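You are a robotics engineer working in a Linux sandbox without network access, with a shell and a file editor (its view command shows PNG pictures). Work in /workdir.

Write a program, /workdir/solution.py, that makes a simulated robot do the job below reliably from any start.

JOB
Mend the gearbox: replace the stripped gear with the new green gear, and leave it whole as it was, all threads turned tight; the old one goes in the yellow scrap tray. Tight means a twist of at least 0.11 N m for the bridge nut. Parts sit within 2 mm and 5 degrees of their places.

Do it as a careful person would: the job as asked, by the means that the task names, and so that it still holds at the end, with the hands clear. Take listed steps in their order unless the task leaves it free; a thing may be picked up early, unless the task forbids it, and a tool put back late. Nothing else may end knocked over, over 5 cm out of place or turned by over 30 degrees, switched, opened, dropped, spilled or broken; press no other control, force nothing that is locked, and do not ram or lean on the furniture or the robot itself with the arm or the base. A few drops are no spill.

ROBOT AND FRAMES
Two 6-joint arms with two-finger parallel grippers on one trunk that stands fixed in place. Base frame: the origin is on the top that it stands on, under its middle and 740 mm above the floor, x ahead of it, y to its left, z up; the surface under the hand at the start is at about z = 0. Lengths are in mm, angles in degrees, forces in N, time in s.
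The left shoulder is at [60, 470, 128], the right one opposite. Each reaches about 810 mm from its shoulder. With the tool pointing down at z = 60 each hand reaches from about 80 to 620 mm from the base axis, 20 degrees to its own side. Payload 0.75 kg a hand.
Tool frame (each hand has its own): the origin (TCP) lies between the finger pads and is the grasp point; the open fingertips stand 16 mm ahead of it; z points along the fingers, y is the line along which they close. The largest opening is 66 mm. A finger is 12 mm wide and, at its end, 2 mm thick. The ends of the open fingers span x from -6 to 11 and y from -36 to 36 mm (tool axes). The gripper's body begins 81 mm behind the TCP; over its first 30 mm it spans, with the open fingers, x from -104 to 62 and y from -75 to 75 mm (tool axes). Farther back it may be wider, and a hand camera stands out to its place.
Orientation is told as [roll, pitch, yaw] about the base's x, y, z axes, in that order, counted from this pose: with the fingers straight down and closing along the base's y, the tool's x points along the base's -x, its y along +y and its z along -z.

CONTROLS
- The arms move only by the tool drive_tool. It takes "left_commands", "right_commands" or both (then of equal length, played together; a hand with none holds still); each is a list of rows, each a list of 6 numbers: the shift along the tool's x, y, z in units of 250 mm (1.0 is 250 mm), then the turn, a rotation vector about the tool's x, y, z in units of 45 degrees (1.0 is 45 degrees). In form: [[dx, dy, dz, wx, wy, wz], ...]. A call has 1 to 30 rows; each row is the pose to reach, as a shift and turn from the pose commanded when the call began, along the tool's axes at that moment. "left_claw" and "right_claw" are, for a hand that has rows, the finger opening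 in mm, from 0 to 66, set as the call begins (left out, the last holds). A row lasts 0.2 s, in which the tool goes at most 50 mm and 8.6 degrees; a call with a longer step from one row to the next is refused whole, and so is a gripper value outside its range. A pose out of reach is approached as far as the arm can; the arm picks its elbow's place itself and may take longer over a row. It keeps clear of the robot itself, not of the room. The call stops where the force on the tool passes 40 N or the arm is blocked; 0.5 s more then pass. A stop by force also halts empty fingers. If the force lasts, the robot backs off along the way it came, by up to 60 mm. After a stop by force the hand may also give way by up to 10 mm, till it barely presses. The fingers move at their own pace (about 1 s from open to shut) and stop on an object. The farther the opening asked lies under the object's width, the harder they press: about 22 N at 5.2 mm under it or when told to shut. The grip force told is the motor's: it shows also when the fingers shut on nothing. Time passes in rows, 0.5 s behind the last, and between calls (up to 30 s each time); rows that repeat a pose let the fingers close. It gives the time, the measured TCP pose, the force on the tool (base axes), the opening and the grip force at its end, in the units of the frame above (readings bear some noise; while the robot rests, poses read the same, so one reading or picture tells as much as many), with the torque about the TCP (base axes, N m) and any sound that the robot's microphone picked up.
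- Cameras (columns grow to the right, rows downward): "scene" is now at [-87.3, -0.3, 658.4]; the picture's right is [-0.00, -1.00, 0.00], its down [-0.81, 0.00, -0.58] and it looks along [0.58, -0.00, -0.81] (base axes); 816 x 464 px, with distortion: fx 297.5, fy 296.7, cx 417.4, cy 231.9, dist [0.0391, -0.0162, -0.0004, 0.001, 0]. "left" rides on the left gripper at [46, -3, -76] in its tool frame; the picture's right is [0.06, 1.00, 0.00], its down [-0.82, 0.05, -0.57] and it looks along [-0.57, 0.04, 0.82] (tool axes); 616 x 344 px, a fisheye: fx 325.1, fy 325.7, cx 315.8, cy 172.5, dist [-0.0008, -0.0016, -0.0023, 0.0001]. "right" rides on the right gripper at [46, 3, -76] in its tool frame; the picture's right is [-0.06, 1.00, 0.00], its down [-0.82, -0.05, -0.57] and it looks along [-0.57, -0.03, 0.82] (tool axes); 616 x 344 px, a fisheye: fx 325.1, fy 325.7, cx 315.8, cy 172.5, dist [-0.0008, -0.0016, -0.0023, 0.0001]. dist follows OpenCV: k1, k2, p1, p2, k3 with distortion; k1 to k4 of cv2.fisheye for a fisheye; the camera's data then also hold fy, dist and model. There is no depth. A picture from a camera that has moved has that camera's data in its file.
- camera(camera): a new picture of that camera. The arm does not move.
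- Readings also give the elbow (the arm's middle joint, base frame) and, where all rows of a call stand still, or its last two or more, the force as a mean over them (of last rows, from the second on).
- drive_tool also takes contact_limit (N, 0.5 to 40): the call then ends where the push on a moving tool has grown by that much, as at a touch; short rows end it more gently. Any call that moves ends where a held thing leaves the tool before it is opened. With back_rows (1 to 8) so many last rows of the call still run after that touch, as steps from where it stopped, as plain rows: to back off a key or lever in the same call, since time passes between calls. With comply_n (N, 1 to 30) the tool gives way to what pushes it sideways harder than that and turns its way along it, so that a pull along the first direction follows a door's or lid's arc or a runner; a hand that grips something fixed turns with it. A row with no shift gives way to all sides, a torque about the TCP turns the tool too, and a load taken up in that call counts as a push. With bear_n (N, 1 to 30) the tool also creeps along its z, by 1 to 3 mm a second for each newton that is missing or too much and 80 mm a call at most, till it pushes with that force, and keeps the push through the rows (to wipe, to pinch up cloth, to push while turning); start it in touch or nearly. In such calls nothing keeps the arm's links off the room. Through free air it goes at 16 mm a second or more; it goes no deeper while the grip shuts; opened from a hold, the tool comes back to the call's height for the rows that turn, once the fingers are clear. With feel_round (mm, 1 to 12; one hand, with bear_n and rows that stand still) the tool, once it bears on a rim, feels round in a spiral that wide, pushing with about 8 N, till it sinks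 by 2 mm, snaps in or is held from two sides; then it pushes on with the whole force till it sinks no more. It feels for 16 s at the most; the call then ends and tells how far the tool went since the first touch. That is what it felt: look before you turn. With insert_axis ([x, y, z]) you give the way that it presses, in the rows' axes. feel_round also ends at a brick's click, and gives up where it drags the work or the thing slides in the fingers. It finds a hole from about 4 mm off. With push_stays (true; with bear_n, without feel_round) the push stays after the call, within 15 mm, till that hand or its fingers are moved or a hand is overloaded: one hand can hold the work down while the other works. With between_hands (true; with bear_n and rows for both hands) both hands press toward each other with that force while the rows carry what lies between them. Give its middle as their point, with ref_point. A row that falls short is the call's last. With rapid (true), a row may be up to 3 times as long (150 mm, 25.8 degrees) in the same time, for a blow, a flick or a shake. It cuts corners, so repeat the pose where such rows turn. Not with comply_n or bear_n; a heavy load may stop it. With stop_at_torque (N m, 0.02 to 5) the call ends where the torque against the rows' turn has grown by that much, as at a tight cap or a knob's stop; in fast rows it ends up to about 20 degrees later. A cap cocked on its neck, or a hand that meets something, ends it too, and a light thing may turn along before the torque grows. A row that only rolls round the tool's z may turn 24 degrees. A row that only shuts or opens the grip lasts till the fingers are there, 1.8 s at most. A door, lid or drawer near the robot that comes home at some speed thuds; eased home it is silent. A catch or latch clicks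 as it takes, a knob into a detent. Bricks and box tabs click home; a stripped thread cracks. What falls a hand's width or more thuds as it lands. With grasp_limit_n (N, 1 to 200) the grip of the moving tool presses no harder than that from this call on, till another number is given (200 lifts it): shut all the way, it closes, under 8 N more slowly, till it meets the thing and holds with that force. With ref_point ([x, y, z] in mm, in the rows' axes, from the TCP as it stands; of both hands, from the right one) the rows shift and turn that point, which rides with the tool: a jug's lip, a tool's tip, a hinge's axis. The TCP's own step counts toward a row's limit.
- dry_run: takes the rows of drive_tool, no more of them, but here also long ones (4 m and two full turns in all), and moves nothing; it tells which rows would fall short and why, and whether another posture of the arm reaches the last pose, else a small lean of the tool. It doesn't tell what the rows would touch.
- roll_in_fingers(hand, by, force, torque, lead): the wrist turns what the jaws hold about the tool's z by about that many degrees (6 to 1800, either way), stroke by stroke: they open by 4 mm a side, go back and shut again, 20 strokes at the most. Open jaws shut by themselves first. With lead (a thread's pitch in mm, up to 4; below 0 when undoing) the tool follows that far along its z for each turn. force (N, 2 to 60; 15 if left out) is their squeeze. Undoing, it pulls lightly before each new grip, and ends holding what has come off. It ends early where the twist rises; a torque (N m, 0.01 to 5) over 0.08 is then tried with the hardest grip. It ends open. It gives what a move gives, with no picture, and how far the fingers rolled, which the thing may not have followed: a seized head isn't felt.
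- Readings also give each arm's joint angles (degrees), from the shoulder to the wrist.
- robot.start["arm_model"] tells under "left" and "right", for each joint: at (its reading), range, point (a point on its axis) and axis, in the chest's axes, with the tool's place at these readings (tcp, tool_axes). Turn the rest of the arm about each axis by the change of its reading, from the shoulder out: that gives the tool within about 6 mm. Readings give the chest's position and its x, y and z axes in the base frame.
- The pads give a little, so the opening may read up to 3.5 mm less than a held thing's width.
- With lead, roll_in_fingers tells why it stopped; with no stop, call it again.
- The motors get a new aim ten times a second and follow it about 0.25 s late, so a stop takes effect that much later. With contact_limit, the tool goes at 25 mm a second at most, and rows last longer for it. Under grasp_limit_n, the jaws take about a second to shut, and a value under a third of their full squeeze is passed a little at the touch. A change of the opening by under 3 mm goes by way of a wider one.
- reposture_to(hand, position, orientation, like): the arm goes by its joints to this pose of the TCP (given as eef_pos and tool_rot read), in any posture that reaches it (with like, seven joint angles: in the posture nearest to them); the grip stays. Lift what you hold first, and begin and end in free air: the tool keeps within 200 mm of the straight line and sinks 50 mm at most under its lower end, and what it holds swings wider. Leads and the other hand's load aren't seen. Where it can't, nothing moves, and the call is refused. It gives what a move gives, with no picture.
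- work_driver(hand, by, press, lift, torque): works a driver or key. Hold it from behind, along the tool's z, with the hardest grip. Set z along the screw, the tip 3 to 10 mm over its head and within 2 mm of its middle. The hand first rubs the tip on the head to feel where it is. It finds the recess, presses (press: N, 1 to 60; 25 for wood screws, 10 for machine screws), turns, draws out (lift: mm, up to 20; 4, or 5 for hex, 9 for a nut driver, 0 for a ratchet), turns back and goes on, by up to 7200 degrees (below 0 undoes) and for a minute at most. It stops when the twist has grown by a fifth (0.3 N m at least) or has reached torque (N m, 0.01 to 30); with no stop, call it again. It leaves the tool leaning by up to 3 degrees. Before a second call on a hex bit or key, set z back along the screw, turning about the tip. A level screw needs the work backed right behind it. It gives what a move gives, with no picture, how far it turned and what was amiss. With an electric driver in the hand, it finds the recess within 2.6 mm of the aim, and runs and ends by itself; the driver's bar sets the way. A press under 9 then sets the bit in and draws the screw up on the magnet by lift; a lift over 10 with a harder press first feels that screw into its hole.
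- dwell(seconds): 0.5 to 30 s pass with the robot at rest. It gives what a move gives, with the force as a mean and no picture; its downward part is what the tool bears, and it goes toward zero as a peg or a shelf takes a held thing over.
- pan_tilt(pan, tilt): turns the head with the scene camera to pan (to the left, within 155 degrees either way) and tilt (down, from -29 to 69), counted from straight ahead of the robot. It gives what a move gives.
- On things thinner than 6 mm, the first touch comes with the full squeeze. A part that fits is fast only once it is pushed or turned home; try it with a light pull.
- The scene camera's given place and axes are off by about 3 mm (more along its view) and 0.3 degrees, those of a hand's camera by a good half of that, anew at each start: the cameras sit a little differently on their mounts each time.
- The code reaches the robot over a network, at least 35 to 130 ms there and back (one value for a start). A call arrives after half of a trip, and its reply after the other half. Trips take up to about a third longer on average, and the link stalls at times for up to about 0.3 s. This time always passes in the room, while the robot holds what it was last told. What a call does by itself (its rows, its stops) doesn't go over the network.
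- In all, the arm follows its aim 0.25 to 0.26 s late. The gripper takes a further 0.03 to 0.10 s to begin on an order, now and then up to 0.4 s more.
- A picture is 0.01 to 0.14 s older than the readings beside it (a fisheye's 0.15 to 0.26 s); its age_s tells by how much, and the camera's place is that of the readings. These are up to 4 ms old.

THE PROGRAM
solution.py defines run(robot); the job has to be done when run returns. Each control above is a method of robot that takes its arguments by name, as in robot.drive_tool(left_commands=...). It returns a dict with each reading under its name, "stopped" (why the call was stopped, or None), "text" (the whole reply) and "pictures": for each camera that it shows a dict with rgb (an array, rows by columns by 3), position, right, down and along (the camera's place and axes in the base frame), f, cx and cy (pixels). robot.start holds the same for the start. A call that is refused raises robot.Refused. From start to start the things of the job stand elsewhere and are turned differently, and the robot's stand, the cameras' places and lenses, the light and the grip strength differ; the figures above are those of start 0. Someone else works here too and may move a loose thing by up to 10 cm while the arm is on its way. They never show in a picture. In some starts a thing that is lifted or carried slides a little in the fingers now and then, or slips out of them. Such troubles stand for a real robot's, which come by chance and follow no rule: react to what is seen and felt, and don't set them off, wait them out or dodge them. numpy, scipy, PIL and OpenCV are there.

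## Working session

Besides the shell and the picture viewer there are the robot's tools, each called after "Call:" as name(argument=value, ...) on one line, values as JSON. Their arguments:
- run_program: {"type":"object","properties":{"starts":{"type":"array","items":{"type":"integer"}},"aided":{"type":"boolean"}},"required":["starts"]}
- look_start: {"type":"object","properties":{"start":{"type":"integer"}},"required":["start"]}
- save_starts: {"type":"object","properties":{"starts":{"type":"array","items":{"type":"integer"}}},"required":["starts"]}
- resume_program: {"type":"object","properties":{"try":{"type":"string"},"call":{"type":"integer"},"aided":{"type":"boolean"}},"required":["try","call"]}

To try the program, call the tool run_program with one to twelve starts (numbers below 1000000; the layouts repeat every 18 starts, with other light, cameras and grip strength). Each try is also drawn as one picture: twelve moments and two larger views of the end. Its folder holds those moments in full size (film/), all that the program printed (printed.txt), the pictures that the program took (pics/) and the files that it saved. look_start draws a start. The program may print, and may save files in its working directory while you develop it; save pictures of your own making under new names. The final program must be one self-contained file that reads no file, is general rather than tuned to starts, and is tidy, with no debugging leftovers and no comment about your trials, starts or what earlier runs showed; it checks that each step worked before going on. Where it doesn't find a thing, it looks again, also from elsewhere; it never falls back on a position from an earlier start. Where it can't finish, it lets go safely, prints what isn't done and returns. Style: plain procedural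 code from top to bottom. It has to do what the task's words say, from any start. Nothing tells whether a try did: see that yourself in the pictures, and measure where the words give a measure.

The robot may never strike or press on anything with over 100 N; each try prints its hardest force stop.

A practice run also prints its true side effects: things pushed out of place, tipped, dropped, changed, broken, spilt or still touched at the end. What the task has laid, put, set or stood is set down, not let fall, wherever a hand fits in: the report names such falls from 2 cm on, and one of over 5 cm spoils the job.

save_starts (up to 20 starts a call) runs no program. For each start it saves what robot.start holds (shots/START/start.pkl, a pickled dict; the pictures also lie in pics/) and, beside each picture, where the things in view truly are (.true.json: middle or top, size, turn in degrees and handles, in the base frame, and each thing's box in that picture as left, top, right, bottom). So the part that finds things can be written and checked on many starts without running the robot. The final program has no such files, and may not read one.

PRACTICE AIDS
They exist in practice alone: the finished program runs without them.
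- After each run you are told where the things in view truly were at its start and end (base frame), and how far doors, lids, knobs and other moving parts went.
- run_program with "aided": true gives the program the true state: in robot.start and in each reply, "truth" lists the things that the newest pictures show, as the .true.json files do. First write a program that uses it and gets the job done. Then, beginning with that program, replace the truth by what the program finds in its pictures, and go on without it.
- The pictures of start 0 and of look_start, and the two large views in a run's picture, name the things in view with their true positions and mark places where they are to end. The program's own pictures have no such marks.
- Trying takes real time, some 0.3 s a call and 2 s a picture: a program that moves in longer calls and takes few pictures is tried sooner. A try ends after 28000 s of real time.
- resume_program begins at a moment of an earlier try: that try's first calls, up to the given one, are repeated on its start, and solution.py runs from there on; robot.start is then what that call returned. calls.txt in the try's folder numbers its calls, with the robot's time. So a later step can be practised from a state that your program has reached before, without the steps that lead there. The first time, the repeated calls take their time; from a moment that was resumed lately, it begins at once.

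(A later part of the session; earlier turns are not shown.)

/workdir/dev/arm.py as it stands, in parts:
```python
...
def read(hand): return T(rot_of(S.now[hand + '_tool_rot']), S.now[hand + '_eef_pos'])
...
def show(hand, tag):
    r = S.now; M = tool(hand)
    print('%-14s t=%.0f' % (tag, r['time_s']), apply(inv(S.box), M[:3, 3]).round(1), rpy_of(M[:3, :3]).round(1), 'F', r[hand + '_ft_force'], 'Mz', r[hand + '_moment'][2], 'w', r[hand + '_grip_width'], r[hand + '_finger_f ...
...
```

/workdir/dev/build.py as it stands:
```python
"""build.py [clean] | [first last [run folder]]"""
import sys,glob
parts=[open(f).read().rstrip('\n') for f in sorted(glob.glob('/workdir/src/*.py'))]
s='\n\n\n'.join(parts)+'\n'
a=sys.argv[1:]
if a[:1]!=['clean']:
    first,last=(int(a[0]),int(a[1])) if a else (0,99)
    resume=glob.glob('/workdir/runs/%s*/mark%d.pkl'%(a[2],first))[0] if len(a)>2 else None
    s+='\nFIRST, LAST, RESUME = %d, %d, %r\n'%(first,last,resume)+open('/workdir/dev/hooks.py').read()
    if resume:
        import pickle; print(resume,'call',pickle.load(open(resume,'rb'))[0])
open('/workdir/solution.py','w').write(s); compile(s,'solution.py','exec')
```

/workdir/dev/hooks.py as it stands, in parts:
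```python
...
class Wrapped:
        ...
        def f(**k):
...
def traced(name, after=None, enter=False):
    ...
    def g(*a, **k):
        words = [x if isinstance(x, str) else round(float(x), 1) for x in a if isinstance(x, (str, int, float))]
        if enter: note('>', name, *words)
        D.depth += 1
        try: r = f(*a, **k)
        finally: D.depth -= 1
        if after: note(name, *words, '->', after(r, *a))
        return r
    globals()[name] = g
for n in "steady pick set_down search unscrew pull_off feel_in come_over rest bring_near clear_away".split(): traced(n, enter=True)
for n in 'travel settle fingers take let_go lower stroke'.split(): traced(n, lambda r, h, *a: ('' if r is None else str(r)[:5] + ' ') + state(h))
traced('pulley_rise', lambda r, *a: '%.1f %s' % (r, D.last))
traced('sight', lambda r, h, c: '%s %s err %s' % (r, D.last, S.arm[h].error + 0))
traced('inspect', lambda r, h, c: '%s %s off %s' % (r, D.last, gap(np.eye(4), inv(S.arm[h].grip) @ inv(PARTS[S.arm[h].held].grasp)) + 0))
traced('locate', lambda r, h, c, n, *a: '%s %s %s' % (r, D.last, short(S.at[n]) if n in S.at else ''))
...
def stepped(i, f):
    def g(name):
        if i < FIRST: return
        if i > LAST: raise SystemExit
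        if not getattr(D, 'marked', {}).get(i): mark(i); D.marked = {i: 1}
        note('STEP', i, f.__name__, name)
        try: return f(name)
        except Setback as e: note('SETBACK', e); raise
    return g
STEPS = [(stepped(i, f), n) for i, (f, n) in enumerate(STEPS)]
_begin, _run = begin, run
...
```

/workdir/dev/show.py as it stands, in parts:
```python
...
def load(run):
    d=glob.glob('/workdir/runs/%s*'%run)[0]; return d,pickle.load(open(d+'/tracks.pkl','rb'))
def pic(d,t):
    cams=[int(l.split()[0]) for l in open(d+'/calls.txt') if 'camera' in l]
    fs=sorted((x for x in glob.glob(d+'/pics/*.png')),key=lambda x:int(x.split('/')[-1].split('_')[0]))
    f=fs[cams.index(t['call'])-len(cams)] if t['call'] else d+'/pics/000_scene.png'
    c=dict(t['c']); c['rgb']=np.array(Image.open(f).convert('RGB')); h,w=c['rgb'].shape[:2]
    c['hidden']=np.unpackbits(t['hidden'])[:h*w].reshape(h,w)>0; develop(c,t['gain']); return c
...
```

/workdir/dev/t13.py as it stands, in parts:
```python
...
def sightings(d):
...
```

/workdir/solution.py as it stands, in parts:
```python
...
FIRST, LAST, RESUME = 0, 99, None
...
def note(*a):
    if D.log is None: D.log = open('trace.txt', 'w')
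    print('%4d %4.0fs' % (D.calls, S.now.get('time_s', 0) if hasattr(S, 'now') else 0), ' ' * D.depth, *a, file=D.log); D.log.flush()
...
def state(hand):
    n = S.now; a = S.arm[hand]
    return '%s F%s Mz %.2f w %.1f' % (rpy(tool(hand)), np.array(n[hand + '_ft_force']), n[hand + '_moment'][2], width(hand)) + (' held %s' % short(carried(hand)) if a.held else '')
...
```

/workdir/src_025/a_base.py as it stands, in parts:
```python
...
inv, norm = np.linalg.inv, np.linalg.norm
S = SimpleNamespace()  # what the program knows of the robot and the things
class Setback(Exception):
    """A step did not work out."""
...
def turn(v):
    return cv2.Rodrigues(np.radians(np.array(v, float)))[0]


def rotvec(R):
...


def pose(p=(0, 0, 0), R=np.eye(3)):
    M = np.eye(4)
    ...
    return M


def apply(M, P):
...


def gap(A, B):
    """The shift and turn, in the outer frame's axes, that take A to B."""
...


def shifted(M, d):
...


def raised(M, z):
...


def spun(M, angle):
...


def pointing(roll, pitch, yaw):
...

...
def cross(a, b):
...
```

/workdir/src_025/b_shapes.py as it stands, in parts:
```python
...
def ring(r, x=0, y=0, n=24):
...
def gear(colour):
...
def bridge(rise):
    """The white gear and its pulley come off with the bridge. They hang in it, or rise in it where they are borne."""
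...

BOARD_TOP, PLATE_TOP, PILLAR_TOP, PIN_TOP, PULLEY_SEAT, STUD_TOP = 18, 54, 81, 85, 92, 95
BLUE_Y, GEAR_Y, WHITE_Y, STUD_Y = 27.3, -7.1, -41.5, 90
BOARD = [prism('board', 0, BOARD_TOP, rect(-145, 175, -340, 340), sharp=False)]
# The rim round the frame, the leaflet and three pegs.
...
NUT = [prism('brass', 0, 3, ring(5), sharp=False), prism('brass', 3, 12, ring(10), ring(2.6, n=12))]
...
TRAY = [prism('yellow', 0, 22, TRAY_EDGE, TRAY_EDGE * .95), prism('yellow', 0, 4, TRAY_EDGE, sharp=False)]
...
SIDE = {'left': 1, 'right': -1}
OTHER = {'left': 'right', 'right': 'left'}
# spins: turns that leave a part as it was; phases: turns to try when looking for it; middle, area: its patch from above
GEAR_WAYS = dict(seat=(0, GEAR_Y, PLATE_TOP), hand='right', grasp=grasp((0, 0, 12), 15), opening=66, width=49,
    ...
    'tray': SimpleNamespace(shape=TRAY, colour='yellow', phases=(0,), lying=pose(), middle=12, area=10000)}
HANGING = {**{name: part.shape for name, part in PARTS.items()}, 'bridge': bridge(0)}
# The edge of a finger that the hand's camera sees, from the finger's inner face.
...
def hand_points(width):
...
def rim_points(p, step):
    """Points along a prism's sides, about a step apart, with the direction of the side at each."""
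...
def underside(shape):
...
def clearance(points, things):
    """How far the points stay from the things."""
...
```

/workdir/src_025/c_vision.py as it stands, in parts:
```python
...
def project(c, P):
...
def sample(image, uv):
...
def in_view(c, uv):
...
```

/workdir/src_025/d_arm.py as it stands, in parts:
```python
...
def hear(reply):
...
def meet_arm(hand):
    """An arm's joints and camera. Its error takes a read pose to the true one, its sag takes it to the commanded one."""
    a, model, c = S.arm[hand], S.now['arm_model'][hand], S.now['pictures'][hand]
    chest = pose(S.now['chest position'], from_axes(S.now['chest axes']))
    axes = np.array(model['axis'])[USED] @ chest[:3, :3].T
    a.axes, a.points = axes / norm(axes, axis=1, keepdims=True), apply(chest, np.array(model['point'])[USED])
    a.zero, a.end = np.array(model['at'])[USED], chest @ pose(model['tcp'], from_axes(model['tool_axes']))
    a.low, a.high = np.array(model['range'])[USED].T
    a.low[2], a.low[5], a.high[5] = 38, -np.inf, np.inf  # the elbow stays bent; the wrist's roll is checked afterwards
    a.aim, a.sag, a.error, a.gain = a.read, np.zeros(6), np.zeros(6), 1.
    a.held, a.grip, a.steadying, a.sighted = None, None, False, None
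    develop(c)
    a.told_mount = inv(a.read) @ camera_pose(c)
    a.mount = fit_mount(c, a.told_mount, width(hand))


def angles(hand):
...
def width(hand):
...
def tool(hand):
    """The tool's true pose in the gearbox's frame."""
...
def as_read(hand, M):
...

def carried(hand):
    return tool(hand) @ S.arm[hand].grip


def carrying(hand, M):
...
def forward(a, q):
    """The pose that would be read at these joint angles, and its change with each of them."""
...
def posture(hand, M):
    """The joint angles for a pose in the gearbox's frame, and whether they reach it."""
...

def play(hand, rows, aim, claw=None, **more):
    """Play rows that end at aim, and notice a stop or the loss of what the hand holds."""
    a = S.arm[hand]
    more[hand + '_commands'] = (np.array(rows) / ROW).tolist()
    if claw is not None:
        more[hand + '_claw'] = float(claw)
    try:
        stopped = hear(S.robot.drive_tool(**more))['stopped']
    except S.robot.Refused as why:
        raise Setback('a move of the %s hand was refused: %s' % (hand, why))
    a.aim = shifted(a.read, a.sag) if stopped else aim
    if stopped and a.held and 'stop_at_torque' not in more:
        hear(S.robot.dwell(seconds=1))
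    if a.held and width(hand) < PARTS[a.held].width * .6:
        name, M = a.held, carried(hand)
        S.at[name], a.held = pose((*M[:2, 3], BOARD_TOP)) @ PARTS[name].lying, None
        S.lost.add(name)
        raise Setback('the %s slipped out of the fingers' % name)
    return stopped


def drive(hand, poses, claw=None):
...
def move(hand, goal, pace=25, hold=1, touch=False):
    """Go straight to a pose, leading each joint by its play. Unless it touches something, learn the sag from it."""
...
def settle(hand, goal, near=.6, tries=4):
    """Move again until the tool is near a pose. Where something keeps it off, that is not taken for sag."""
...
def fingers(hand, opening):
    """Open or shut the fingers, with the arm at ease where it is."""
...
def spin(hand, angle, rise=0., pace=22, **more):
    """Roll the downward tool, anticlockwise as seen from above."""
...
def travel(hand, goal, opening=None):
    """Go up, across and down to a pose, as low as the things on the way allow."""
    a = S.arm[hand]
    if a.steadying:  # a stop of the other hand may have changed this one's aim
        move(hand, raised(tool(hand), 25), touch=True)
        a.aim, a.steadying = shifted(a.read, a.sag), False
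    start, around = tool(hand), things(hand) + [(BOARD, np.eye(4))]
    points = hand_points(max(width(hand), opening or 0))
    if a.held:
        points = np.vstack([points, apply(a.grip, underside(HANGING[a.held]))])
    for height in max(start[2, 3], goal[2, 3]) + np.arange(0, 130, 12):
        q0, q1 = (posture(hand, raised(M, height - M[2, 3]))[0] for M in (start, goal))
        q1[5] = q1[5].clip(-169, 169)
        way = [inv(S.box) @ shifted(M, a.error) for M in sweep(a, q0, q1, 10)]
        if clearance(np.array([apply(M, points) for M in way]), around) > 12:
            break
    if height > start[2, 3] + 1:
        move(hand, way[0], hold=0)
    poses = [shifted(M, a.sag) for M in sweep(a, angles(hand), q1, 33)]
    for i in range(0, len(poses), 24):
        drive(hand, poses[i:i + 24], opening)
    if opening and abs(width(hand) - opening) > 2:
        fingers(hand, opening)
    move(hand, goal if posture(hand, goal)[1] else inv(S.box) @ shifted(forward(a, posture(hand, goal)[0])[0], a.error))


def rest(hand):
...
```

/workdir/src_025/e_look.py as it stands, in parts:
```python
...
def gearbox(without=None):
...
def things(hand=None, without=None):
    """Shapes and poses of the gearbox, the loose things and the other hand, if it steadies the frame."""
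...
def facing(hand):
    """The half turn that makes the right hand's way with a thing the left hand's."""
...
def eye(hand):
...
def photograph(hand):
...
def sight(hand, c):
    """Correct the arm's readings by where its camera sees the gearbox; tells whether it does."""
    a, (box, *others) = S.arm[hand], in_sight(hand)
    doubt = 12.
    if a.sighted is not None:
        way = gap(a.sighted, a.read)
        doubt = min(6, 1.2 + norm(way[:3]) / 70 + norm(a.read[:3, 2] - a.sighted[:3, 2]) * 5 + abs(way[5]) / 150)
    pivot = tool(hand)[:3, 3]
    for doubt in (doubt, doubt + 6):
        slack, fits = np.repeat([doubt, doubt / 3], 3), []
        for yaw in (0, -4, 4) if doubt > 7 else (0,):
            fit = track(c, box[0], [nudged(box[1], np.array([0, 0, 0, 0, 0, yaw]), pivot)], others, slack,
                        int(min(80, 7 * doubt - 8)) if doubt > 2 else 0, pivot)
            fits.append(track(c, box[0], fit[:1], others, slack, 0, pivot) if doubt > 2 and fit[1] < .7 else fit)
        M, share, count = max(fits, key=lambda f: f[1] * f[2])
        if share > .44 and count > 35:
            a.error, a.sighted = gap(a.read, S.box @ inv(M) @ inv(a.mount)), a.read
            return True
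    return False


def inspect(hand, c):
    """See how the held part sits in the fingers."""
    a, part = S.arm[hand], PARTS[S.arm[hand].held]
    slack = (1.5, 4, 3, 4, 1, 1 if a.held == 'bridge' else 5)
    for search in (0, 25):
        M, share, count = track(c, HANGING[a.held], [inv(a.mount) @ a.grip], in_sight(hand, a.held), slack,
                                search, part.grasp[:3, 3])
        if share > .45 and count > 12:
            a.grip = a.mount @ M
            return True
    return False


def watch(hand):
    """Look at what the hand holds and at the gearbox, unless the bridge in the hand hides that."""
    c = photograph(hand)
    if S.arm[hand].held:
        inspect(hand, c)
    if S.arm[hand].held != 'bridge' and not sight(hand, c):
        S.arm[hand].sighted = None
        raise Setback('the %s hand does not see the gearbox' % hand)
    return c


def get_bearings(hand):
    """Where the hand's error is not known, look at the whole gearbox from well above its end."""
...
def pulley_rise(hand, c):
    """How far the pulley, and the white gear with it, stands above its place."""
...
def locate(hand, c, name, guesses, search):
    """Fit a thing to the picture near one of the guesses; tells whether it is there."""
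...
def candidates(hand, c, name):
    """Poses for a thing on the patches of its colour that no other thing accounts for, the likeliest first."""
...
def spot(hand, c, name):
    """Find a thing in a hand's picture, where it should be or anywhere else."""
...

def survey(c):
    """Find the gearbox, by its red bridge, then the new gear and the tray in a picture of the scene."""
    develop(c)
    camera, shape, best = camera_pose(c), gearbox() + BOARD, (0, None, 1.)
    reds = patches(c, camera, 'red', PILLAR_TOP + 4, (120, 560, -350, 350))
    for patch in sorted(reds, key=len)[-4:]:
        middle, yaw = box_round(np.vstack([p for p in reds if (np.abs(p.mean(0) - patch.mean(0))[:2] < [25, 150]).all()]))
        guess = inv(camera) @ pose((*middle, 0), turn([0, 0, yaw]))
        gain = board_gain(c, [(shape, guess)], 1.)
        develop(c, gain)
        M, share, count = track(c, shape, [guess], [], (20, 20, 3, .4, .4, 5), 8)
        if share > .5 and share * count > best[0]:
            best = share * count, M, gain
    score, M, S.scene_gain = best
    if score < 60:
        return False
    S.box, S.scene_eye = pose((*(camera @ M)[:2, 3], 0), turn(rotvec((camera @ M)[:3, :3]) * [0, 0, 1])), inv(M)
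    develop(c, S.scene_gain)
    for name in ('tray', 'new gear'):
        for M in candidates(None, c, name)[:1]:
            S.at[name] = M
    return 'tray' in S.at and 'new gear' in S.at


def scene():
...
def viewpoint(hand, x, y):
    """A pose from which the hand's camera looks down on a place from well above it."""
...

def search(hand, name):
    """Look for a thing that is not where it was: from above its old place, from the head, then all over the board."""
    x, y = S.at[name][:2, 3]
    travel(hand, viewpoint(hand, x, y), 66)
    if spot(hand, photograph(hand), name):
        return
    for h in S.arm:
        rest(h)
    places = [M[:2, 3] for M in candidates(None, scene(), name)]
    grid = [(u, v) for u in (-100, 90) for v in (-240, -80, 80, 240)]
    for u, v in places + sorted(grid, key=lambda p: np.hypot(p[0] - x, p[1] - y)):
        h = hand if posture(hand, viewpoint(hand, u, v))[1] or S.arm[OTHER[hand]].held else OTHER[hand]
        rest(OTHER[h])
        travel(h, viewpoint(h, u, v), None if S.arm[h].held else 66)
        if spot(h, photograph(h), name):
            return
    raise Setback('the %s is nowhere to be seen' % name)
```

```bash
cd /workdir; python3 - <<'E'
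import re
def sub(f,a,b):
    s=open(f).read(); assert s.count(a)==1,(f,a,s.count(a)); open(f,'w').write(s.replace(a,b))
B,C,D,E_='src/b_shapes.py','src/c_vision.py','src/d_arm.py','src/e_look.py'
s=open(B).read(); i=s.index('# spins: turns that leave'); j=s.index('HANGING =')
s=s[:i]+'''# A part's own grasp fits it to the gearbox; its spare ones only get it out of a tight place.
# spins: turns that leave it as it was; phases: turns to try when looking for it; middle, area: its patch from above
GEAR_WAYS = dict(seat=(0, GEAR_Y, PLATE_TOP), hand='right', grasp=grasp((0, 0, 12), 15), opening=66, width=49,
                 spare=[spare(grasp((0, 0, 26), lean), 36, 21.5) for lean in (15, -10)],
                 spins=range(0, 360, 15), phases=(0, -5, 5), lying=pose(), middle=12, area=1600)
NUT_WAYS = dict(shape=NUT, colour='brass', grasp=spun(grasp((0, 0, 12), 0), 180), opening=34, width=18.3,
                spare=[spare(spun(grasp((0, 0, 12.5), lean), 180), 27, 18.3) for lean in (0, 20)],
                spins=range(0, 360, 15), phases=(0,), lying=pose(), middle=8, area=330)
PARTS = {
    'old gear': SimpleNamespace(shape=gear('brown'), colour='brown', **GEAR_WAYS),
    'new gear': SimpleNamespace(shape=gear('green'), colour='green', **GEAR_WAYS),
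    'left nut': SimpleNamespace(seat=(0, STUD_Y, 85), hand='left', **NUT_WAYS),
    'right nut': SimpleNamespace(seat=(0, -STUD_Y, 85), hand='right', **NUT_WAYS),
    'bridge': SimpleNamespace(shape=bridge(7), colour='red', seat=(0, 0, PILLAR_TOP), hand='right',
                              grasp=grasp((0, -9, 5), 15), opening=44, width=25.3,
                              spare=[spare(pose(R=turn([0, 0, a])) @ grasp((0, y, 7), 15), 35, 25.3)
                                     for a, y in ((0, -9), (0, 15), (180, -15))],
                              spins=(0,), phases=(0,), lying=pose((0, 0, 18.2), turn([-10.2, 0, 0])),
                              middle=24, area=4600),
    'tray': SimpleNamespace(shape=TRAY, colour='yellow', phases=(0,), lying=pose(), middle=12, area=10000)}
'''+s[j:]
open(B,'w').write(s)
sub(B,'''

BOARD_TOP, PLATE_TOP''','''

def spare(grasp, opening, width):
    return SimpleNamespace(grasp=grasp, opening=opening, width=width)


BOARD_TOP, PLATE_TOP''')

sub(D,"a.held, a.grip, a.steadying, a.sighted = None, None, False, None","a.held, a.way, a.grip, a.steadying, a.sightings = None, None, None, False, []")
sub(D,'''def carried(hand):''','''def doubts(a, read):
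    """For each sighting of the gearbox, by how many mm the arm's error at a read pose may differ from that one's."""
    ways = [(gap(seen, read), norm(read[:3, 2] - seen[:3, 2])) for seen, _ in a.sightings]
    return np.array([norm(way[:3]) / 70 + abs(way[5]) / 150 + 5 * tilt + (1.2 if way is ways[-1][0] else 2.1)
                     for way, tilt in ways])


def carried(hand):''')
sub(D,'''def play(hand, rows''','''def lose(name, M):
    S.at[name] = pose((*M[:2, 3], BOARD_TOP)) @ PARTS[name].lying
    S.fitted.discard(name)
    S.lost.add(name)


def play(hand, rows''')
sub(D,'''    if a.held and width(hand) < PARTS[a.held].width * .6:
        name, M = a.held, carried(hand)
        S.at[name], a.held = pose((*M[:2, 3], BOARD_TOP)) @ PARTS[name].lying, None
        S.lost.add(name)
        raise''','''    if a.held and width(hand) < a.way.width * .6:
        name, a.held = a.held, None
        lose(name, carried(hand))
        play(hand, np.zeros((3, 6)), a.aim, a.way.opening)
        raise''')
sub(D,'''    start, around = tool(hand), things(hand) + [(BOARD, np.eye(4))]
''','''    if a.sightings:  # expect the error that was seen in like postures
        weights = doubts(a, as_read(hand, goal)) ** -6
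        a.error = np.average([error for _, error in a.sightings], 0, weights)
    opening = None if a.held else opening
    start, around = tool(hand), things(hand) + [(BOARD, np.eye(4))]
''')
sub(D,'''    move(hand, goal if posture(hand, goal)[1] else inv(S.box) @ shifted(forward(a, posture(hand, goal)[0])[0], a.error))
''','''    q, reached = posture(hand, goal)
    move(hand, goal if reached else inv(S.box) @ shifted(forward(a, q)[0], a.error))
''')

sub(E_,'''    doubt = 12.
    if a.sighted is not None:
        way = gap(a.sighted, a.read)
        doubt = min(6, 1.2 + norm(way[:3]) / 70 + norm(a.read[:3, 2] - a.sighted[:3, 2]) * 5 + abs(way[5]) / 150)
    pivot = tool(hand)[:3, 3]
''','''    doubt, pivot = min(6, *doubts(a, a.read)) if a.sightings else 12, tool(hand)[:3, 3]
''')
sub(E_,'''            a.error, a.sighted = gap(a.read, S.box @ inv(M) @ inv(a.mount)), a.read
''','''            a.error = gap(a.read, S.box @ inv(M) @ inv(a.mount))
            a.sightings.append((a.read, a.error))
''')
sub(E_,'''    a, part = S.arm[hand], PARTS[S.arm[hand].held]
    slack = (1.5''','''    a = S.arm[hand]
    slack = (1.5''')
sub(E_,"search, part.grasp[:3, 3])","search, a.way.grasp[:3, 3])")
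sub(E_,'''    """Look at what the hand holds and at the gearbox, unless the bridge in the hand hides that."""
    c = photograph(hand)
    if S.arm[hand].held:
        inspect(hand, c)
    if S.arm[hand].held != 'bridge' and not sight(hand, c):
        S.arm[hand].sighted = None
        raise Setback('the %s hand does not see the gearbox' % hand)
    return c
''','''    """Look at what the hand holds and at the gearbox, unless the bridge, held or half on, would mislead."""
    a, c = S.arm[hand], photograph(hand)
    if a.held:
        inspect(hand, c)
    if a.held == 'bridge' or 'bridge' in S.fitted and S.at['bridge'][2, 3] > PILLAR_TOP:
        return
    if not sight(hand, c):
        a.sightings.clear()
        raise Setback('the %s hand does not see the gearbox' % hand)
''')
sub(E_,'''    a = S.arm[hand]
    if a.sighted is None:
        travel(hand, facing(hand) @ pose((0, -90, 170), pointing(0, 0, 90)), None if a.held else 66)
''','''    if not S.arm[hand].sightings:
        travel(hand, facing(hand) @ pose((0, -90, 170), pointing(0, 0, 90)), 66)
''')
sub(E_,'''def survey(c):''','''def on_yellow(hand, c, M):
    """Whether the tray's yellow shows all round a gear that lies at M, but not on it."""
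    shades = []
    for radius, z in ((36, 0), (15, 16)):
        uv = project(c, apply(inv(eye(hand)) @ M, np.insert(ring(radius), 2, z, 1)))
        shades.append(sample(c['tone'], uv[None])[0, in_view(c, uv), 2])
    return all(map(len, shades)) and np.percentile(shades[0], 25) > np.median(shades[1]) + .15


def survey(c):''')
sub(E_,'''    """Find the gearbox, by its red bridge, then the new gear and the tray in a picture of the scene."""''','''    """Find the gearbox, by its red bridge, in a picture of the scene, and the tray and the new gear if they show."""''')
sub(E_,'''        for M in candidates(None, c, name)[:1]:
            S.at[name] = M
    return 'tray' in S.at and 'new gear' in S.at
''','''        found = candidates(None, c, name)
        if found:
            S.at[name] = found[0]
        else:
            lose(name, pose())
    return True
''')
s=open(E_).read(); i=s.index('def search(hand, name)')
s=s[:i]+'''def search(hand, name):
    """Look for a thing that is not where it was: from above its old place, from the head, then all over the board."""
    x, y = S.at[name][:2, 3]
    rest(OTHER[hand])
    travel(hand, viewpoint(hand, x, y), 66)
    if spot(hand, photograph(hand), name):
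        return
    rest(hand)
    places = [M[:2, 3] for M in candidates(None, scene(), name)]
    grid = [(u, v) for u in (-100, 90) for v in (-240, -80, 80, 240)]
    for u, v in places + sorted(grid, key=lambda p: np.hypot(p[0] - x, p[1] - y)):
        h = hand if posture(hand, viewpoint(hand, u, v))[1] else OTHER[hand]
        rest(OTHER[h])
        travel(h, viewpoint(h, u, v), 66)
        if spot(h, photograph(h), name):
            return rest(OTHER[hand])
    raise Setback('the %s is nowhere to be seen' % name)
'''
open(E_,'w').write(s)
E
cat > src/f_job.py <<'E'
# ---------------------------------------------------------------- picking up and setting down

def grasp_for(hand, name, M, way):
    """Of the poses that are the same to a part lying at M, the one that the hand grasps best; None if there is none."""
    points, around, ranked = hand_points(way.opening), things(hand, name), []
    for angle in PARTS[name].spins:
        G = spun(M, angle) @ way.grasp
        room = clearance(np.array([apply(raised(G, z), points) for z in (0, 12, 25, 50)]), around)
        q, reached = posture(hand, raised(G, 45)) if room > 3 else (None, False)
        if reached:
            awry = norm(gap(facing(hand), spun(M, angle))[3:])
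            ranked.append((awry / 12 + abs(q[5] - angles(hand)[5]) / 40 - min(room, 12), angle))
    return spun(M, min(ranked)[1]) if ranked else None


def free_spot(hand, wish, taker):
    """The place on the board nearest to the wish where the held part is out of the way and the taker can grasp it."""
    name, way = S.arm[hand].held, S.arm[hand].way
    part, around = PARTS[name], things(hand, name) + S.blocked
    places = [(x, y) for x in (-108, -88, 88, 108, 128) for y in range(-260, 261, 20)]
    for room, takers in ((22, [taker]), (10, [taker]), (10, [])):
        for place in sorted(places, key=lambda p: np.hypot(p[0] - wish[0], p[1] - wish[1])):
            M = pose((*place, BOARD_TOP)) @ part.lying
            if clearance(apply(M, underside(part.shape)), around) > room:
                M = grasp_for(hand, name, M, way)
                if M is not None and all(grasp_for(h, name, M, part) is not None for h in takers):
                    return M
    raise Setback('there is no room for the ' + name)


def take(hand, name, way):
    """Shut the fingers on a part."""
    a = S.arm[hand]
    fingers(hand, 0)
    if not way.width - 5 < width(hand) < way.width + 4:
        fingers(hand, min(66, way.width + 10))
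        raise Setback('the fingers did not get hold of the ' + name)
    a.held, a.way, a.grip = name, way, inv(tool(hand)) @ S.at.pop(name)
    S.fitted.discard(name)


def let_go(hand, opening):
    a = S.arm[hand]
    S.at[a.held], a.held = carried(hand), None
    fingers(hand, opening)


def pick(hand, name, way):
    """Pick up a part that lies on the board."""
    for _ in range(4):
        if name in S.lost:
            search(hand, name)
        M = grasp_for(hand, name, S.at[name], way)
        if M is None:
            raise Setback('the %s hand cannot get at the %s' % (hand, name))
        S.at[name] = M
        travel(hand, raised(M @ way.grasp, 45), way.opening)
        if not spot(hand, photograph(hand), name):
            S.lost.add(name)
        elif norm(gap(M, S.at[name]) * [1, 1, 1, 0, 0, 1]) < 15:
            settle(hand, raised(S.at[name] @ way.grasp, 22), 1.5)
            if locate(hand, photograph(hand), name, [S.at[name]], 15):
                break
    else:
        raise Setback('the %s does not show clearly' % name)
    settle(hand, raised(S.at[name] @ way.grasp, 15), 1)
    move(hand, S.at[name] @ way.grasp, 6)
    if not locate(hand, photograph(hand), name, [S.at[name]], 8):
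        raise Setback('the %s is not between the fingers' % name)
    settle(hand, S.at[name] @ way.grasp, 1.2, 3)
    take(hand, name, way)
    move(hand, raised(tool(hand), 25), 8)
    inspect(hand, photograph(hand))


def back_out(hand, z, why):
    name = S.arm[hand].held
    move(hand, raised(tool(hand), z - carried(hand)[2, 3]), 3, touch=True)
    raise Setback('the %s %s' % (name, why))


def set_down(hand, M):
    """Set the held part down at a pose; gives a picture of it there."""
    name, way = S.arm[hand].held, S.arm[hand].way
    travel(hand, raised(carrying(hand, M), 30))
    inspect(hand, photograph(hand))
    settle(hand, raised(carrying(hand, M), 12), 1.5)
    move(hand, raised(carrying(hand, M), -2), 3, 2, touch=True)
    if carried(hand)[2, 3] > M[2, 3] + 8:
        back_out(hand, M[2, 3] + 30, 'meets something where it is to lie')
    let_go(hand, min(way.opening, width(hand) + 13))
    move(hand, raised(tool(hand), 35), 12)
    c = photograph(hand)
    if not spot(hand, c, name):
        S.lost.add(name)
    return c


def park(hand, wish, taker):
    """Set the held part down on the board. A place where that fails is not tried again."""
    M = free_spot(hand, wish, taker)
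    S.blocked.append((PARTS[S.arm[hand].held].shape, M))
    set_down(hand, M)
    S.blocked.pop()


def bring_near(name, hand='right'):
    """Where a hand cannot grasp a part as it has to, move the part, by any grasp of either hand, to where it can."""
    part = PARTS[name]
    if name in S.lost:
        search(hand, name)
    if name in S.at and grasp_for(hand, name, S.at[name], part) is None:
        rest(OTHER[hand])
        able = [(h, way) for way in [part] + part.spare for h in (hand, OTHER[hand])
                if grasp_for(h, name, S.at[name], way) is not None]
        if not able:
            raise Setback('neither hand can get at the ' + name)
        h, way = able[0]
        rest(OTHER[h])
        pick(h, name, way)
    for h, a in S.arm.items():
        if a.held and (h != hand or a.way is not part):
            park(h, (-88, -S.box[1, 3]), hand)
    if not S.arm[OTHER[hand]].steadying:
        rest(OTHER[hand])


# ---------------------------------------------------------------- work on the gearbox

PITCH, STROKE = .8, 300
THREAD_TOP = 90  # the height of a nut that is just on its thread
SWING = 115  # the tool's height at which open fingers clear the bridge's ribs
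NUT_OPENING = 26.5
# Offsets (x, y, yaw) to try a part at: round a pin, and with the bridge swung about the white gear's pin.
SPIRAL = [(0, 0, 0)] + [(r * np.sin(2.4 * i), r * np.cos(2.4 * i), 0) for i, r in enumerate(np.linspace(1.7, 3.2, 12))]
SWIVEL = [(np.radians(a) * WHITE_Y, 0, a) for a in (0, .8, -.8, 1.6, -1.6, 2.4, -2.4)]


def over_seat(name, z, x=0, y=0, yaw=0):
    part = PARTS[name]
    return pose((x, part.seat[1] + y, z), turn([0, 0, yaw])) @ facing(part.hand)


def fit(name, z):
    S.at[name] = over_seat(name, z)
    S.fitted.add(name)


def leave(hand, z, opening):
    """Leave the held part on the gearbox."""
    name = S.arm[hand].held
    let_go(hand, opening)
    fit(name, z)


def steady(hand):
    """Press the frame down at this hand's end, with the open fingertips on its plate."""
    a = S.arm[hand]
    if a.steadying and S.now[hand + '_ft_force'][2] > 4:
        return
    get_bearings(hand)
    leaning = facing(hand) @ pose((0, -92, 0), turn([50, 0, 0]) @ pointing(0, 0, 90))
    travel(hand, pose((0, 25 * SIDE[hand], 135)) @ leaning, 42)
    watch(hand)
    settle(hand, raised(leaning, 115), 2)
    settle(hand, raised(leaning, 84), 2)
    watch(hand)
    settle(hand, raised(leaning, 80), 1.2)
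    move(hand, raised(leaning, 61), 3, touch=True)
    a.steadying = True
    if not 65 < tool(hand)[2, 3] < 78:
        travel(hand, raised(leaning, 135))
        raise Setback('the %s hand did not come to rest on the frame' % hand)


def come_over(hand, G, opening):
    """Bring the open fingers round a part of the gearbox."""
    get_bearings(hand)
    travel(hand, raised(G, 28), opening)
    watch(hand)
    settle(hand, raised(G, 16), 1.5)
    watch(hand)
    settle(hand, raised(G, 14), 1)
    move(hand, G, 6)
    settle(hand, G, .9)


def come_over_nut(hand, name):
    come_over(hand, over_seat(name, SWING - PARTS[name].grasp[2, 3]) @ PARTS[name].grasp, NUT_OPENING)


def centre(hand, name, z, near):
    """Stand the tool upright over a nut, turned as it is."""
    R = tool(hand)[:3, :3]
    settle(hand, pose((*PARTS[name].seat[:2], z), turn(np.degrees(np.cross(R[:, 2], [0, 0, -1]))) @ R), near)


def stroke(hand, name, way, pace=20, **more):
    """Swing the open fingers back, take the nut and turn it: way 1 undoes it. Tells whether the twist stopped it."""
    part, z = PARTS[name], S.at[name][2, 3]
    centre(hand, name, SWING, 1.6)
    spin(hand, -way * STROKE / 2 - SIDE[hand] * angles(hand)[5])
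    centre(hand, name, SWING, 1.5)
    centre(hand, name, z + part.grasp[2, 3], 1.1)
    fingers(hand, 0)
    if abs(width(hand) - part.width) > 4:
        if width(hand) < part.width / 2:
            lose(name, S.at[name])
        fingers(hand, NUT_OPENING)
        raise Setback('the fingers did not get hold of the ' + name)
    start = angles(hand)[5]
    stopped = spin(hand, way * STROKE, way * PITCH * STROKE / 360, pace, **more)
    z += way * PITCH * abs(angles(hand)[5] - start) / 360
    fit(name, np.clip(z, part.seat[2], THREAD_TOP))
    return stopped


def unscrew(hand, name):
    come_over_nut(hand, name)
    for strokes in (int((THREAD_TOP + .7 - S.at[name][2, 3]) / PITCH * 360 / STROKE) + 1, 2, 2):
        for _ in range(strokes):
            if width(hand) < NUT_OPENING - 3:
                fingers(hand, NUT_OPENING)
            stroke(hand, name, 1)
        G = tool(hand)
        take(hand, name, PARTS[name])
        move(hand, raised(G, 7), 2, 2, touch=True)
        sight(hand, photograph(hand))
        if carried(hand)[2, 3] > THREAD_TOP + 3:
            move(hand, raised(tool(hand), 12), 5)
            return
        move(hand, G, 2, touch=True)
        leave(hand, THREAD_TOP, NUT_OPENING)
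    raise Setback('the %s does not come off' % name)


def take_on_seat(hand, name):
    come_over(hand, over_seat(name, S.at[name][2, 3]) @ PARTS[name].grasp, PARTS[name].opening)
    take(hand, name, PARTS[name])


def look_on_seat(hand, name):
    """See whether a part that has gone missing over its seat has come to lie on it."""
    part, old = PARTS[name], S.at[name]
    travel(hand, over_seat(name, part.seat[2] + 35) @ part.grasp, 66)
    c = photograph(hand)
    for z in part.seat[2] + np.array([0, 6, 12]):
        if locate(hand, c, name, [over_seat(name, z)], 10) and norm(S.at[name][:2, 3] - part.seat[:2]) < 5:
            return fit(name, THREAD_TOP if 'nut' in name else max(S.at[name][2, 3], part.seat[2] + 1))
        lose(name, old)


def fetch(hand, name):
    """Get a part into a hand, from the gearbox or the board."""
    part = PARTS[name]
    if name in S.lost and hand == part.hand and norm(S.at[name][:2, 3] - part.seat[:2]) < 15:
        look_on_seat(hand, name)
    if name in S.fitted:
        steady(OTHER[hand])
        if 'nut' in name:
            return unscrew(hand, name)
        take_on_seat(hand, name)
        move(hand, raised(tool(hand), (132 if name == 'bridge' else 98) - carried(hand)[2, 3]), 3)
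        return watch(hand)
    bring_near(name, hand)
    if not S.arm[hand].held:
        pick(hand, name, part)


def take_off(name):
    """Take a part off the gearbox and set it down on the board."""
    hand = PARTS[name].hand
    fetch(hand, name)
    wish = {'bridge': (88, -40), 'old gear': (-88, -S.box[1, 3])}.get(name, (-88, 140 * SIDE[hand]))
    park(hand, wish, 'left' if name == 'old gear' else hand)


def lower(hand, z, *offset):
    """Lower the held part toward a height over its seat, pressing lightly at most; tells the height that it gets to."""
    while True:
        before = carried(hand)[2, 3]
        move(hand, carrying(hand, over_seat(S.arm[hand].held, max(z, before - 12), *offset)), 2, 2, touch=True)
        if z >= before - 12 or carried(hand)[2, 3] > before - 6:
            return carried(hand)[2, 3]


def line_up(hand, z):
    M = over_seat(S.arm[hand].held, z)
    settle(hand, carrying(hand, M), 1.2)
    watch(hand)
    settle(hand, carrying(hand, M))


def feel_in(hand, blocked, depth, offsets):
    """Try the held part at one offset after another, till it sinks below the height at which a pin's top blocks it."""
    name = S.arm[hand].held
    for offset in offsets:
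        above = carrying(hand, over_seat(name, blocked + 3.5, *offset))
        if any(offset):
            move(hand, above, 3, touch=True)
            settle(hand, above, .8, 2)
        z = lower(hand, blocked - depth, *offset)
        if z < blocked - .35 * depth or z < blocked - 1 and lower(hand, z - depth, *offset) < blocked - .35 * depth:
            return offset
    back_out(hand, blocked + 8, 'does not go on')


def bring_over(name, height):
    hand = PARTS[name].hand
    fetch(hand, name)
    steady(OTHER[hand])
    get_bearings(hand)
    travel(hand, carrying(hand, over_seat(name, height)))
    watch(hand)


def fit_gear(name):
    part, hand = PARTS[name], PARTS[name].hand
    bring_over(name, 103)
    line_up(hand, PIN_TOP + 5)
    feel_in(hand, PIN_TOP - .5, 9, SPIRAL)
    for yaw in (0, 4, -4, 8, -8, 0):
        if lower(hand, PLATE_TOP - 4, 0, 0, yaw) < PLATE_TOP + 3:
            leave(hand, PLATE_TOP, part.opening)
            move(hand, raised(tool(hand), 45), 10)
            return watch(hand)
    back_out(hand, 98, 'does not mesh')


def twist_pulley(hand, rise, angle):
    """Turn the white gear by its pulley and press it down, so that its teeth find their gaps."""
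    come_over(hand, grasp((0, WHITE_Y, PULLEY_SEAT + rise + 10), 0), 44)
    fingers(hand, 0)
    spin(hand, angle, pace=2)
    move(hand, raised(tool(hand), -rise - 3), 2, touch=True)
    fingers(hand, 44)


def fit_bridge(name):
    """Put the bridge on. Where it stays high, the white gear stands on the new one, or else an end on its stud."""
    part, hand = PARTS[name], PARTS[name].hand
    bring_over(name, 134)
    line_up(hand, 124)
    feel_in(hand, 110, 9, SPIRAL)
    swivels, meshed = iter(SWIVEL), True
    for twist in (6, -12, 18, -12, 6, -18):
        if meshed:
            line_up(hand, STUD_TOP + 4)
            offset = feel_in(hand, STUD_TOP, 9, swivels)
        z = lower(hand, PILLAR_TOP - 6, *offset)
        leave(hand, max(z, PILLAR_TOP + 1), part.opening)
        travel(hand, over_seat(name, 108) @ part.grasp, 66)
        rise = pulley_rise(hand, photograph(hand))
        meshed = rise < 3.5
        if meshed and z < PILLAR_TOP + 4:
            return fit(name, PILLAR_TOP)
        if not meshed:
            twist_pulley(hand, rise, twist)
        take_on_seat(hand, name)
    back_out(hand, 132, 'does not come down on its pillars')


def screw_on(name):
    part, hand = PARTS[name], PARTS[name].hand
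    if name in S.fitted:
        steady(OTHER[hand])
        come_over_nut(hand, name)
    else:
        bring_over(name, 107)
        line_up(hand, STUD_TOP + 5)
        feel_in(hand, STUD_TOP + .3, 6, SPIRAL)
        z = lower(hand, THREAD_TOP - 4)
        if z > THREAD_TOP + 3 or z > THREAD_TOP + 1.8 and norm(carried(hand)[:2, 3] - part.seat[:2]) > 3:
            back_out(hand, STUD_TOP + 8, 'is beside its stud')
        leave(hand, THREAD_TOP, NUT_OPENING)
        centre(hand, name, SWING + 5, 1.6)
        watch(hand)
    for _ in range(12):
        near_seat = S.at[name][2, 3] < part.seat[2] + 1.2
        if not stroke(hand, name, -1, 10.5 if near_seat else 20, stop_at_torque=.15):
            fingers(hand, NUT_OPENING)
            continue
        for _ in range(8):
            spin(hand, -2.5, pace=2)
            if S.now[hand + '_moment'][2] > .3:
                break
        tight = S.now[hand + '_moment'][2] > .22 and S.at[name][2, 3] < part.seat[2] + 2
        drive(hand, [S.arm[hand].aim] * 3, NUT_OPENING)
        if tight:
            return move(hand, raised(tool(hand), 22), 10)
        steady(OTHER[hand])
    raise Setback('the %s does not get tight' % name)


def scrap(name):
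    """Set the old gear down in the tray."""
    hand = 'left'
    rest('right')
    for thing in sorted(S.lost & {name, 'tray'}):
        search(hand, thing)
    if name in S.at and np.abs(apply(inv(S.at['tray']), S.at[name][:3, 3])[:2]).max() < 32:
        return
    fetch(hand, name)
    for _ in range(3):
        x, y = S.at['tray'][:2, 3]
        travel(hand, carrying(hand, pose((x, y - 45, 85)) @ facing(hand)))
        if not spot(hand, photograph(hand), 'tray'):
            search(hand, 'tray')
        if norm(S.at['tray'][:2, 3] - [x, y]) < 15:
            break
    M = pose((*S.at['tray'][:2, 3], BOARD_TOP + 4)) @ facing(hand)
    if not on_yellow(hand, set_down(hand, M), M):
        S.lost.add('tray')
        raise Setback('the %s does not show in the tray' % name)


# ---------------------------------------------------------------- the job

def begin(robot):
    S.robot, S.now, S.arm = robot, {}, {hand: SimpleNamespace() for hand in SIDE}
    S.box, S.scene_eye, S.at, S.fitted, S.lost, S.blocked = np.eye(4), None, {}, set(), set(), []
    for name in ('old gear', 'bridge', 'left nut', 'right nut'):
        fit(name, PARTS[name].seat[2])
    hear(robot.start)
    for hand in SIDE:
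        meet_arm(hand)


def find_things():
    """Find the gearbox with the head's camera, if need be with the arms aside and the head turned; then the rest."""
    if S.scene_eye is None and not survey(S.robot.start['pictures']['scene']):
        for hand in SIDE:
            move(hand, pose((250, 330 * SIDE[hand], 250), pointing(0, 0, 0)))
        for pan, tilt in ((0, 54), (0, 42), (20, 54), (-20, 54)):
            hear(S.robot.pan_tilt(pan=pan, tilt=tilt))
            if survey(S.robot.camera(camera='scene')['pictures']['scene']):
                break
        else:
            raise Setback('the gearbox is nowhere to be seen')
    rest('left')
    if 'tray' in S.lost:
        search('left', 'tray')
    bring_near('new gear')


def clear_away():
    """Set down whatever the hands still hold and take them out of the way, the steadying one last."""
    for hand in sorted(SIDE, key=lambda h: S.arm[h].steadying):
        for _ in range(3):
            try:
                if S.arm[hand].held:
                    park(hand, (-88, 60 * SIDE[hand]), hand)
                rest(hand)
                break
            except Setback as why:
                print('Setback:', why)


def succeeds(step, *args):
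    for _ in range(5):
        try:
            step(*args)
            return True
        except Setback as why:
            print('Setback:', why)
    return False


STEPS = [('find the things', find_things),
         ('take the left nut off', take_off, 'left nut'),
         ('take the right nut off', take_off, 'right nut'),
         ('take the bridge off', take_off, 'bridge'),
         ('take the old gear off', take_off, 'old gear'),
         ('put the new gear on', fit_gear, 'new gear'),
         ('put the bridge back', fit_bridge, 'bridge'),
         ('screw the right nut tight', screw_on, 'right nut'),
         ('screw the left nut tight', screw_on, 'left nut'),
         ('put the old gear in the tray', scrap, 'old gear')]


def run(robot):
    begin(robot)
    for i, (_, *step) in enumerate(STEPS):
        if not succeeds(*step):
            print('Not done:', ', '.join(words for words, *_ in STEPS[i:]))
            break
    clear_away()
E
python3 - <<'E'
def sub(f,a,b):
    s=open(f).read(); assert s.count(a)==1,(f,a,s.count(a)); open(f,'w').write(s.replace(a,b))
H='/workdir/dev/hooks.py'
sub(H,"    def g(name):\n        if i < FIRST","    def g(*name):\n        if i < FIRST")
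sub(H,"f.__name__, name)\n        try: return f(name)","f.__name__, *name)\n        try: return f(*name)")
sub(H,"STEPS = [(stepped(i, f), n) for i, (f, n) in enumerate(STEPS)]","STEPS = [(w, stepped(i, f), *n) for i, (w, f, *n) in enumerate(STEPS)]")
sub(H,"steady pick set_down search unscrew pull_off feel_in come_over rest bring_near clear_away","steady pick set_down search unscrew take_on_seat look_on_seat twist_pulley feel_in come_over clear_away")
sub(H,"inv(PARTS[S.arm[h].held].grasp)","inv(S.arm[h].way.grasp)")
sub(H,"traced('pulley_rise'","traced('on_yellow', lambda r, *a: r)\ntraced('pulley_rise'")
E
cd /workdir; python3 dev/build.py; awk 'length>120{print FILENAME": "FNR}' src/*.py; cat dev/t10.py
```

```text
src/c_vision.py: 123
src/d_arm.py: 16
src/e_look.py: 148
import json,pickle,time,sys
for f in ('a_base','b_shapes','c_vision','d_arm','e_look','f_job'): exec(open('/workdir/src/%s.py'%f).read())
np.set_printoptions(precision=0,suppress=True,linewidth=200)
rest=lambda h:0
for i in (6,12,14,15,16,17):
    s=pickle.load(open('/workdir/shots/%d/start.pkl'%i,'rb')); t0=time.time()
    begin(SimpleNamespace(start=s)); out='%d %s'%(i,S.box[:2,3])
    def chk(h,M,tag):
        q,ok=posture(h,M); return '' if ok else ' !%s%s'%(tag,q)
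    for h in SIDE:
        L=facing(h) @ pose((0, -92, 0), turn([50, 0, 0]) @ pointing(0, 0, 90))
        out+=chk(h,raised(L,61),h+'steady')+chk(h,pose((0,25*SIDE[h],135))@L,h+'hover')+chk(h,facing(h) @ pose((0, -90, 170), pointing(0, 0, 90)),h+'first')
        if i==0: print(h,posture(h,raised(L,61)))
    for n,z in (('left nut',120),('right nut',120),('bridge',134),('new gear',103)):
        out+=chk(PARTS[n].hand,over_seat(n,z)@PARTS[n].grasp,n)
    for name in ('left nut','right nut','bridge','old gear'):
        hand=PARTS[name].hand; S.arm[hand].steadying=False; S.arm[OTHER[hand]].steadying=True; S.fitted.discard(name); S.at.pop(name)
        wish = {'bridge': (88, -40), 'old gear': (-88, -S.box[1, 3])}.get(name, (-88, 140 * SIDE[hand]))
        M=S.at[name]=free_spot(name, wish, [hand, 'left'] if name == 'old gear' else [hand]); out+=' %s %.0f'%(M[:2,3],rotvec(M[:3,:3])[2])
    G=grasp_for('right','new gear',S.at['new gear']); out+=' new %s'%(None if G is None else rotvec(G[:3,:3])[2].round())
    if G is None:
        S.arm['left'].steadying=False; G=grasp_for('right','new gear',S.at['new gear']); L=grasp_for('left','new gear',S.at['new gear'])
        out+=' %s left %s %s'%(G is not None,L is not None,free_spot('new gear',(-88,-S.box[1,3]),['left','right'])[:2,3])
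    S.at.pop('new gear'); S.arm['left'].steadying=True
    out+=str([grasp_for(h,n,S.at[n]) is not None for h,n in (('right','bridge'),('right','right nut'),('left','left nut'),('left','old gear'))])
    print(out,'%.1f'%(time.time()-t0))
```

```bash
cd /workdir; cat > dev/t14.py <<'E'
import json,pickle,time,sys,collections
for f in ('a_base','b_shapes','c_vision','d_arm','e_look','f_job'): exec(open('/workdir/src/%s.py'%f).read())
np.set_printoptions(precision=0,suppress=True,linewidth=200)
rng=np.random.default_rng(0); res=collections.defaultdict(collections.Counter)
def ok(name,M):
    P=np.vstack([np.insert(rim_points(p,4)[0],2,z,1) for p in PARTS[name].shape for z in p.z])
    P=apply(M,P); P=P[P[:,2]>19.5]
    o=[(sh,T) for sh,T in things(None,name)]
    return clearance(P,o)>0 and -135<M[0,3]<170
def trial(name,hand,n):
    old=S.at[name]; part=PARTS[name]
    for _ in range(n):
        while True:
            a,r=rng.uniform(0,6.28),rng.uniform(30,100); M=pose(old[:3,3]+[r*np.cos(a),r*np.sin(a),0],turn([0,0,rng.uniform(-25,25)])@old[:3,:3])
            if ok(name,M): break
        S.at[name]=M
        for k,(h,way) in enumerate([(h,w) for w in [part]+part.spare for h in (hand,OTHER[hand])]):
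            if grasp_for(h,name,M,way) is not None: break
        else: k='none'; print(name,M[:2,3],S.box[:2,3],rotvec(M[:3,:3]))
        res[name][k]+=1
    S.at[name]=old
for i in (0,3,6,12,14,16):
    s=pickle.load(open('/workdir/shots/%d/start.pkl'%i,'rb')); t0=time.time()
    begin(SimpleNamespace(start=s)); survey(s['pictures']['scene'])
    for name in ('left nut','right nut','bridge','old gear'):
        hand=PARTS[name].hand; a=S.arm[hand]; a.steadying=False; S.arm[OTHER[hand]].steadying=True; S.fitted.discard(name); S.at.pop(name); a.held,a.way=name,PARTS[name]
        wish = {'bridge': (88, -40), 'old gear': (-88, -S.box[1, 3])}.get(name, (-88, 140 * SIDE[hand]))
        S.at[name]=free_spot(hand, wish, 'left' if name == 'old gear' else hand); a.held=None
    for a in S.arm.values(): a.steadying=False
    for name in ('new gear','bridge','right nut','left nut'):
        trial(name,PARTS[name].hand,12); S.at.pop(name); fit(name,PARTS[name].seat[2])
    trial('old gear','left',12)
for k,v in res.items(): print(k,dict(v))
E
time python3 dev/t14.py
```

```text
bridge [144. -34.] [354. -38.] [-10.   1.  -8.]
bridge [124.  36.] [354. -38.] [-10.   2. -24.]
bridge [157. -86.] [354. -38.] [-10.   0.  -0.]
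bridge [152.  19.] [346.  13.] [-10.   1.  -8.]
bridge [153.   4.] [353. -86.] [-10.   0.  -0.]
left nut [-47. 202.] [353. -86.] [   0.    0. -172.]
new gear {0: 69, 1: 3}
bridge {0: 53, 1: 1, 2: 1, 7: 7, 'none': 5, 6: 3, 4: 2}
right nut {0: 72}
left nut {0: 71, 'none': 1}
old gear {0: 60, 1: 12}
real	0m30.151s
user	0m30.002s
sys	0m0.168s
```

```bash
cd /workdir; cat > dev/t15.py <<'E'
import sys; sys.path.insert(0,'/workdir/dev')
from show import *
import re
for r in ('025_start5','025_start4','025_start7','025_start17','025_start13'):
    d,T=load(r); L=open(d+'/trace.txt').read().split('\n')
    i=max(k for k,l in enumerate(L) if 'let_go left 59' in l or 'let_go left 6' in l); n=int([l for l in L[i:] if 'locate left old gear' in l][0].split()[0])
    t=[t for t in T if t['call']==n][0]; c=pic(d,t); M=t['guesses'][0]; sh=[]
    for radius,z in ((36,0),(15,16)):
        uv=project(c,apply(M,np.insert(ring(radius),2,z,1))); sh.append(sample(c['tone'],uv[None])[0,in_view(c,uv),2])
    print(r,n,len(sh[0]),len(sh[1]),np.percentile(sh[0],[0,25,50]).round(2),np.percentile(sh[1],[25,50,75]).round(2))
E
python3 dev/t15.py
```

```text
025_start5 709 24 24 [0.69 0.8  0.93] [0.41 0.43 0.47]
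025_start4 611 24 24 [0.75 0.86 0.98] [0.42 0.46 0.49]
025_start7 660 24 24 [0.71 0.83 0.97] [0.43 0.46 0.49]
025_start17 597 22 24 [0.7  0.82 0.93] [0.45 0.47 0.49]
025_start13 617 24 24 [0.91 1.02 1.11] [0.45 0.48 0.49]
```

```bash
cd /workdir; cat > dev/faults.py <<'E'

# ---------------- injected faults (development only)
_move2 = move
def move(hand, goal, *a, **k):
    A = S.arm[hand]
    for f in DROPS:
        step, name, z = f
        if A.held == name and step in D.marked and not getattr(D, 'busy', 0):
            z0, z1 = carried(hand)[2, 3], (goal @ A.grip)[2, 3]
            if min(z0, z1) < z < max(z0, z1):
                DROPS.remove(f)
                _move2(hand, shifted(tool(hand), gap(tool(hand), goal) * (z - z0) / (z1 - z0)), *a, **k)
                note('DROP', name, state(hand))
                S.robot.drive_tool(**{hand + '_commands': [[0] * 6] * 3, hand + '_claw': min(66, width(hand) + 8)})
                lose(name, carried(hand)); A.held = None
                play(hand, np.zeros((3, 6)), A.aim, A.way.opening)
                raise Setback('the %s was dropped on purpose' % name)
    return _move2(hand, goal, *a, **k)
_grasp_for = grasp_for
def grasp_for(hand, name, M, way):
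    for f in TIGHT:
        if f[1] == name and f[0] in D.marked:
            if S.arm[hand].held == name: TIGHT.remove(f)
            elif way is not PARTS[name].spare[f[2]]: return None
    return _grasp_for(hand, name, M, way)
E
python3 dev/build.py; cat dev/faults.py >> solution.py; cat >> solution.py <<'E'
DROPS = [(1, 'left nut', 92), (3, 'bridge', 100), (4, 'old gear', 70), (5, 'new gear', 68), (7, 'right nut', 35), (8, 'left nut', 91.5)]
TIGHT = [(5, 'new gear', 0), (6, 'bridge', 2), (8, 'left nut', 1), (9, 'old gear', 1)]
E
```

```text
(no output)
```

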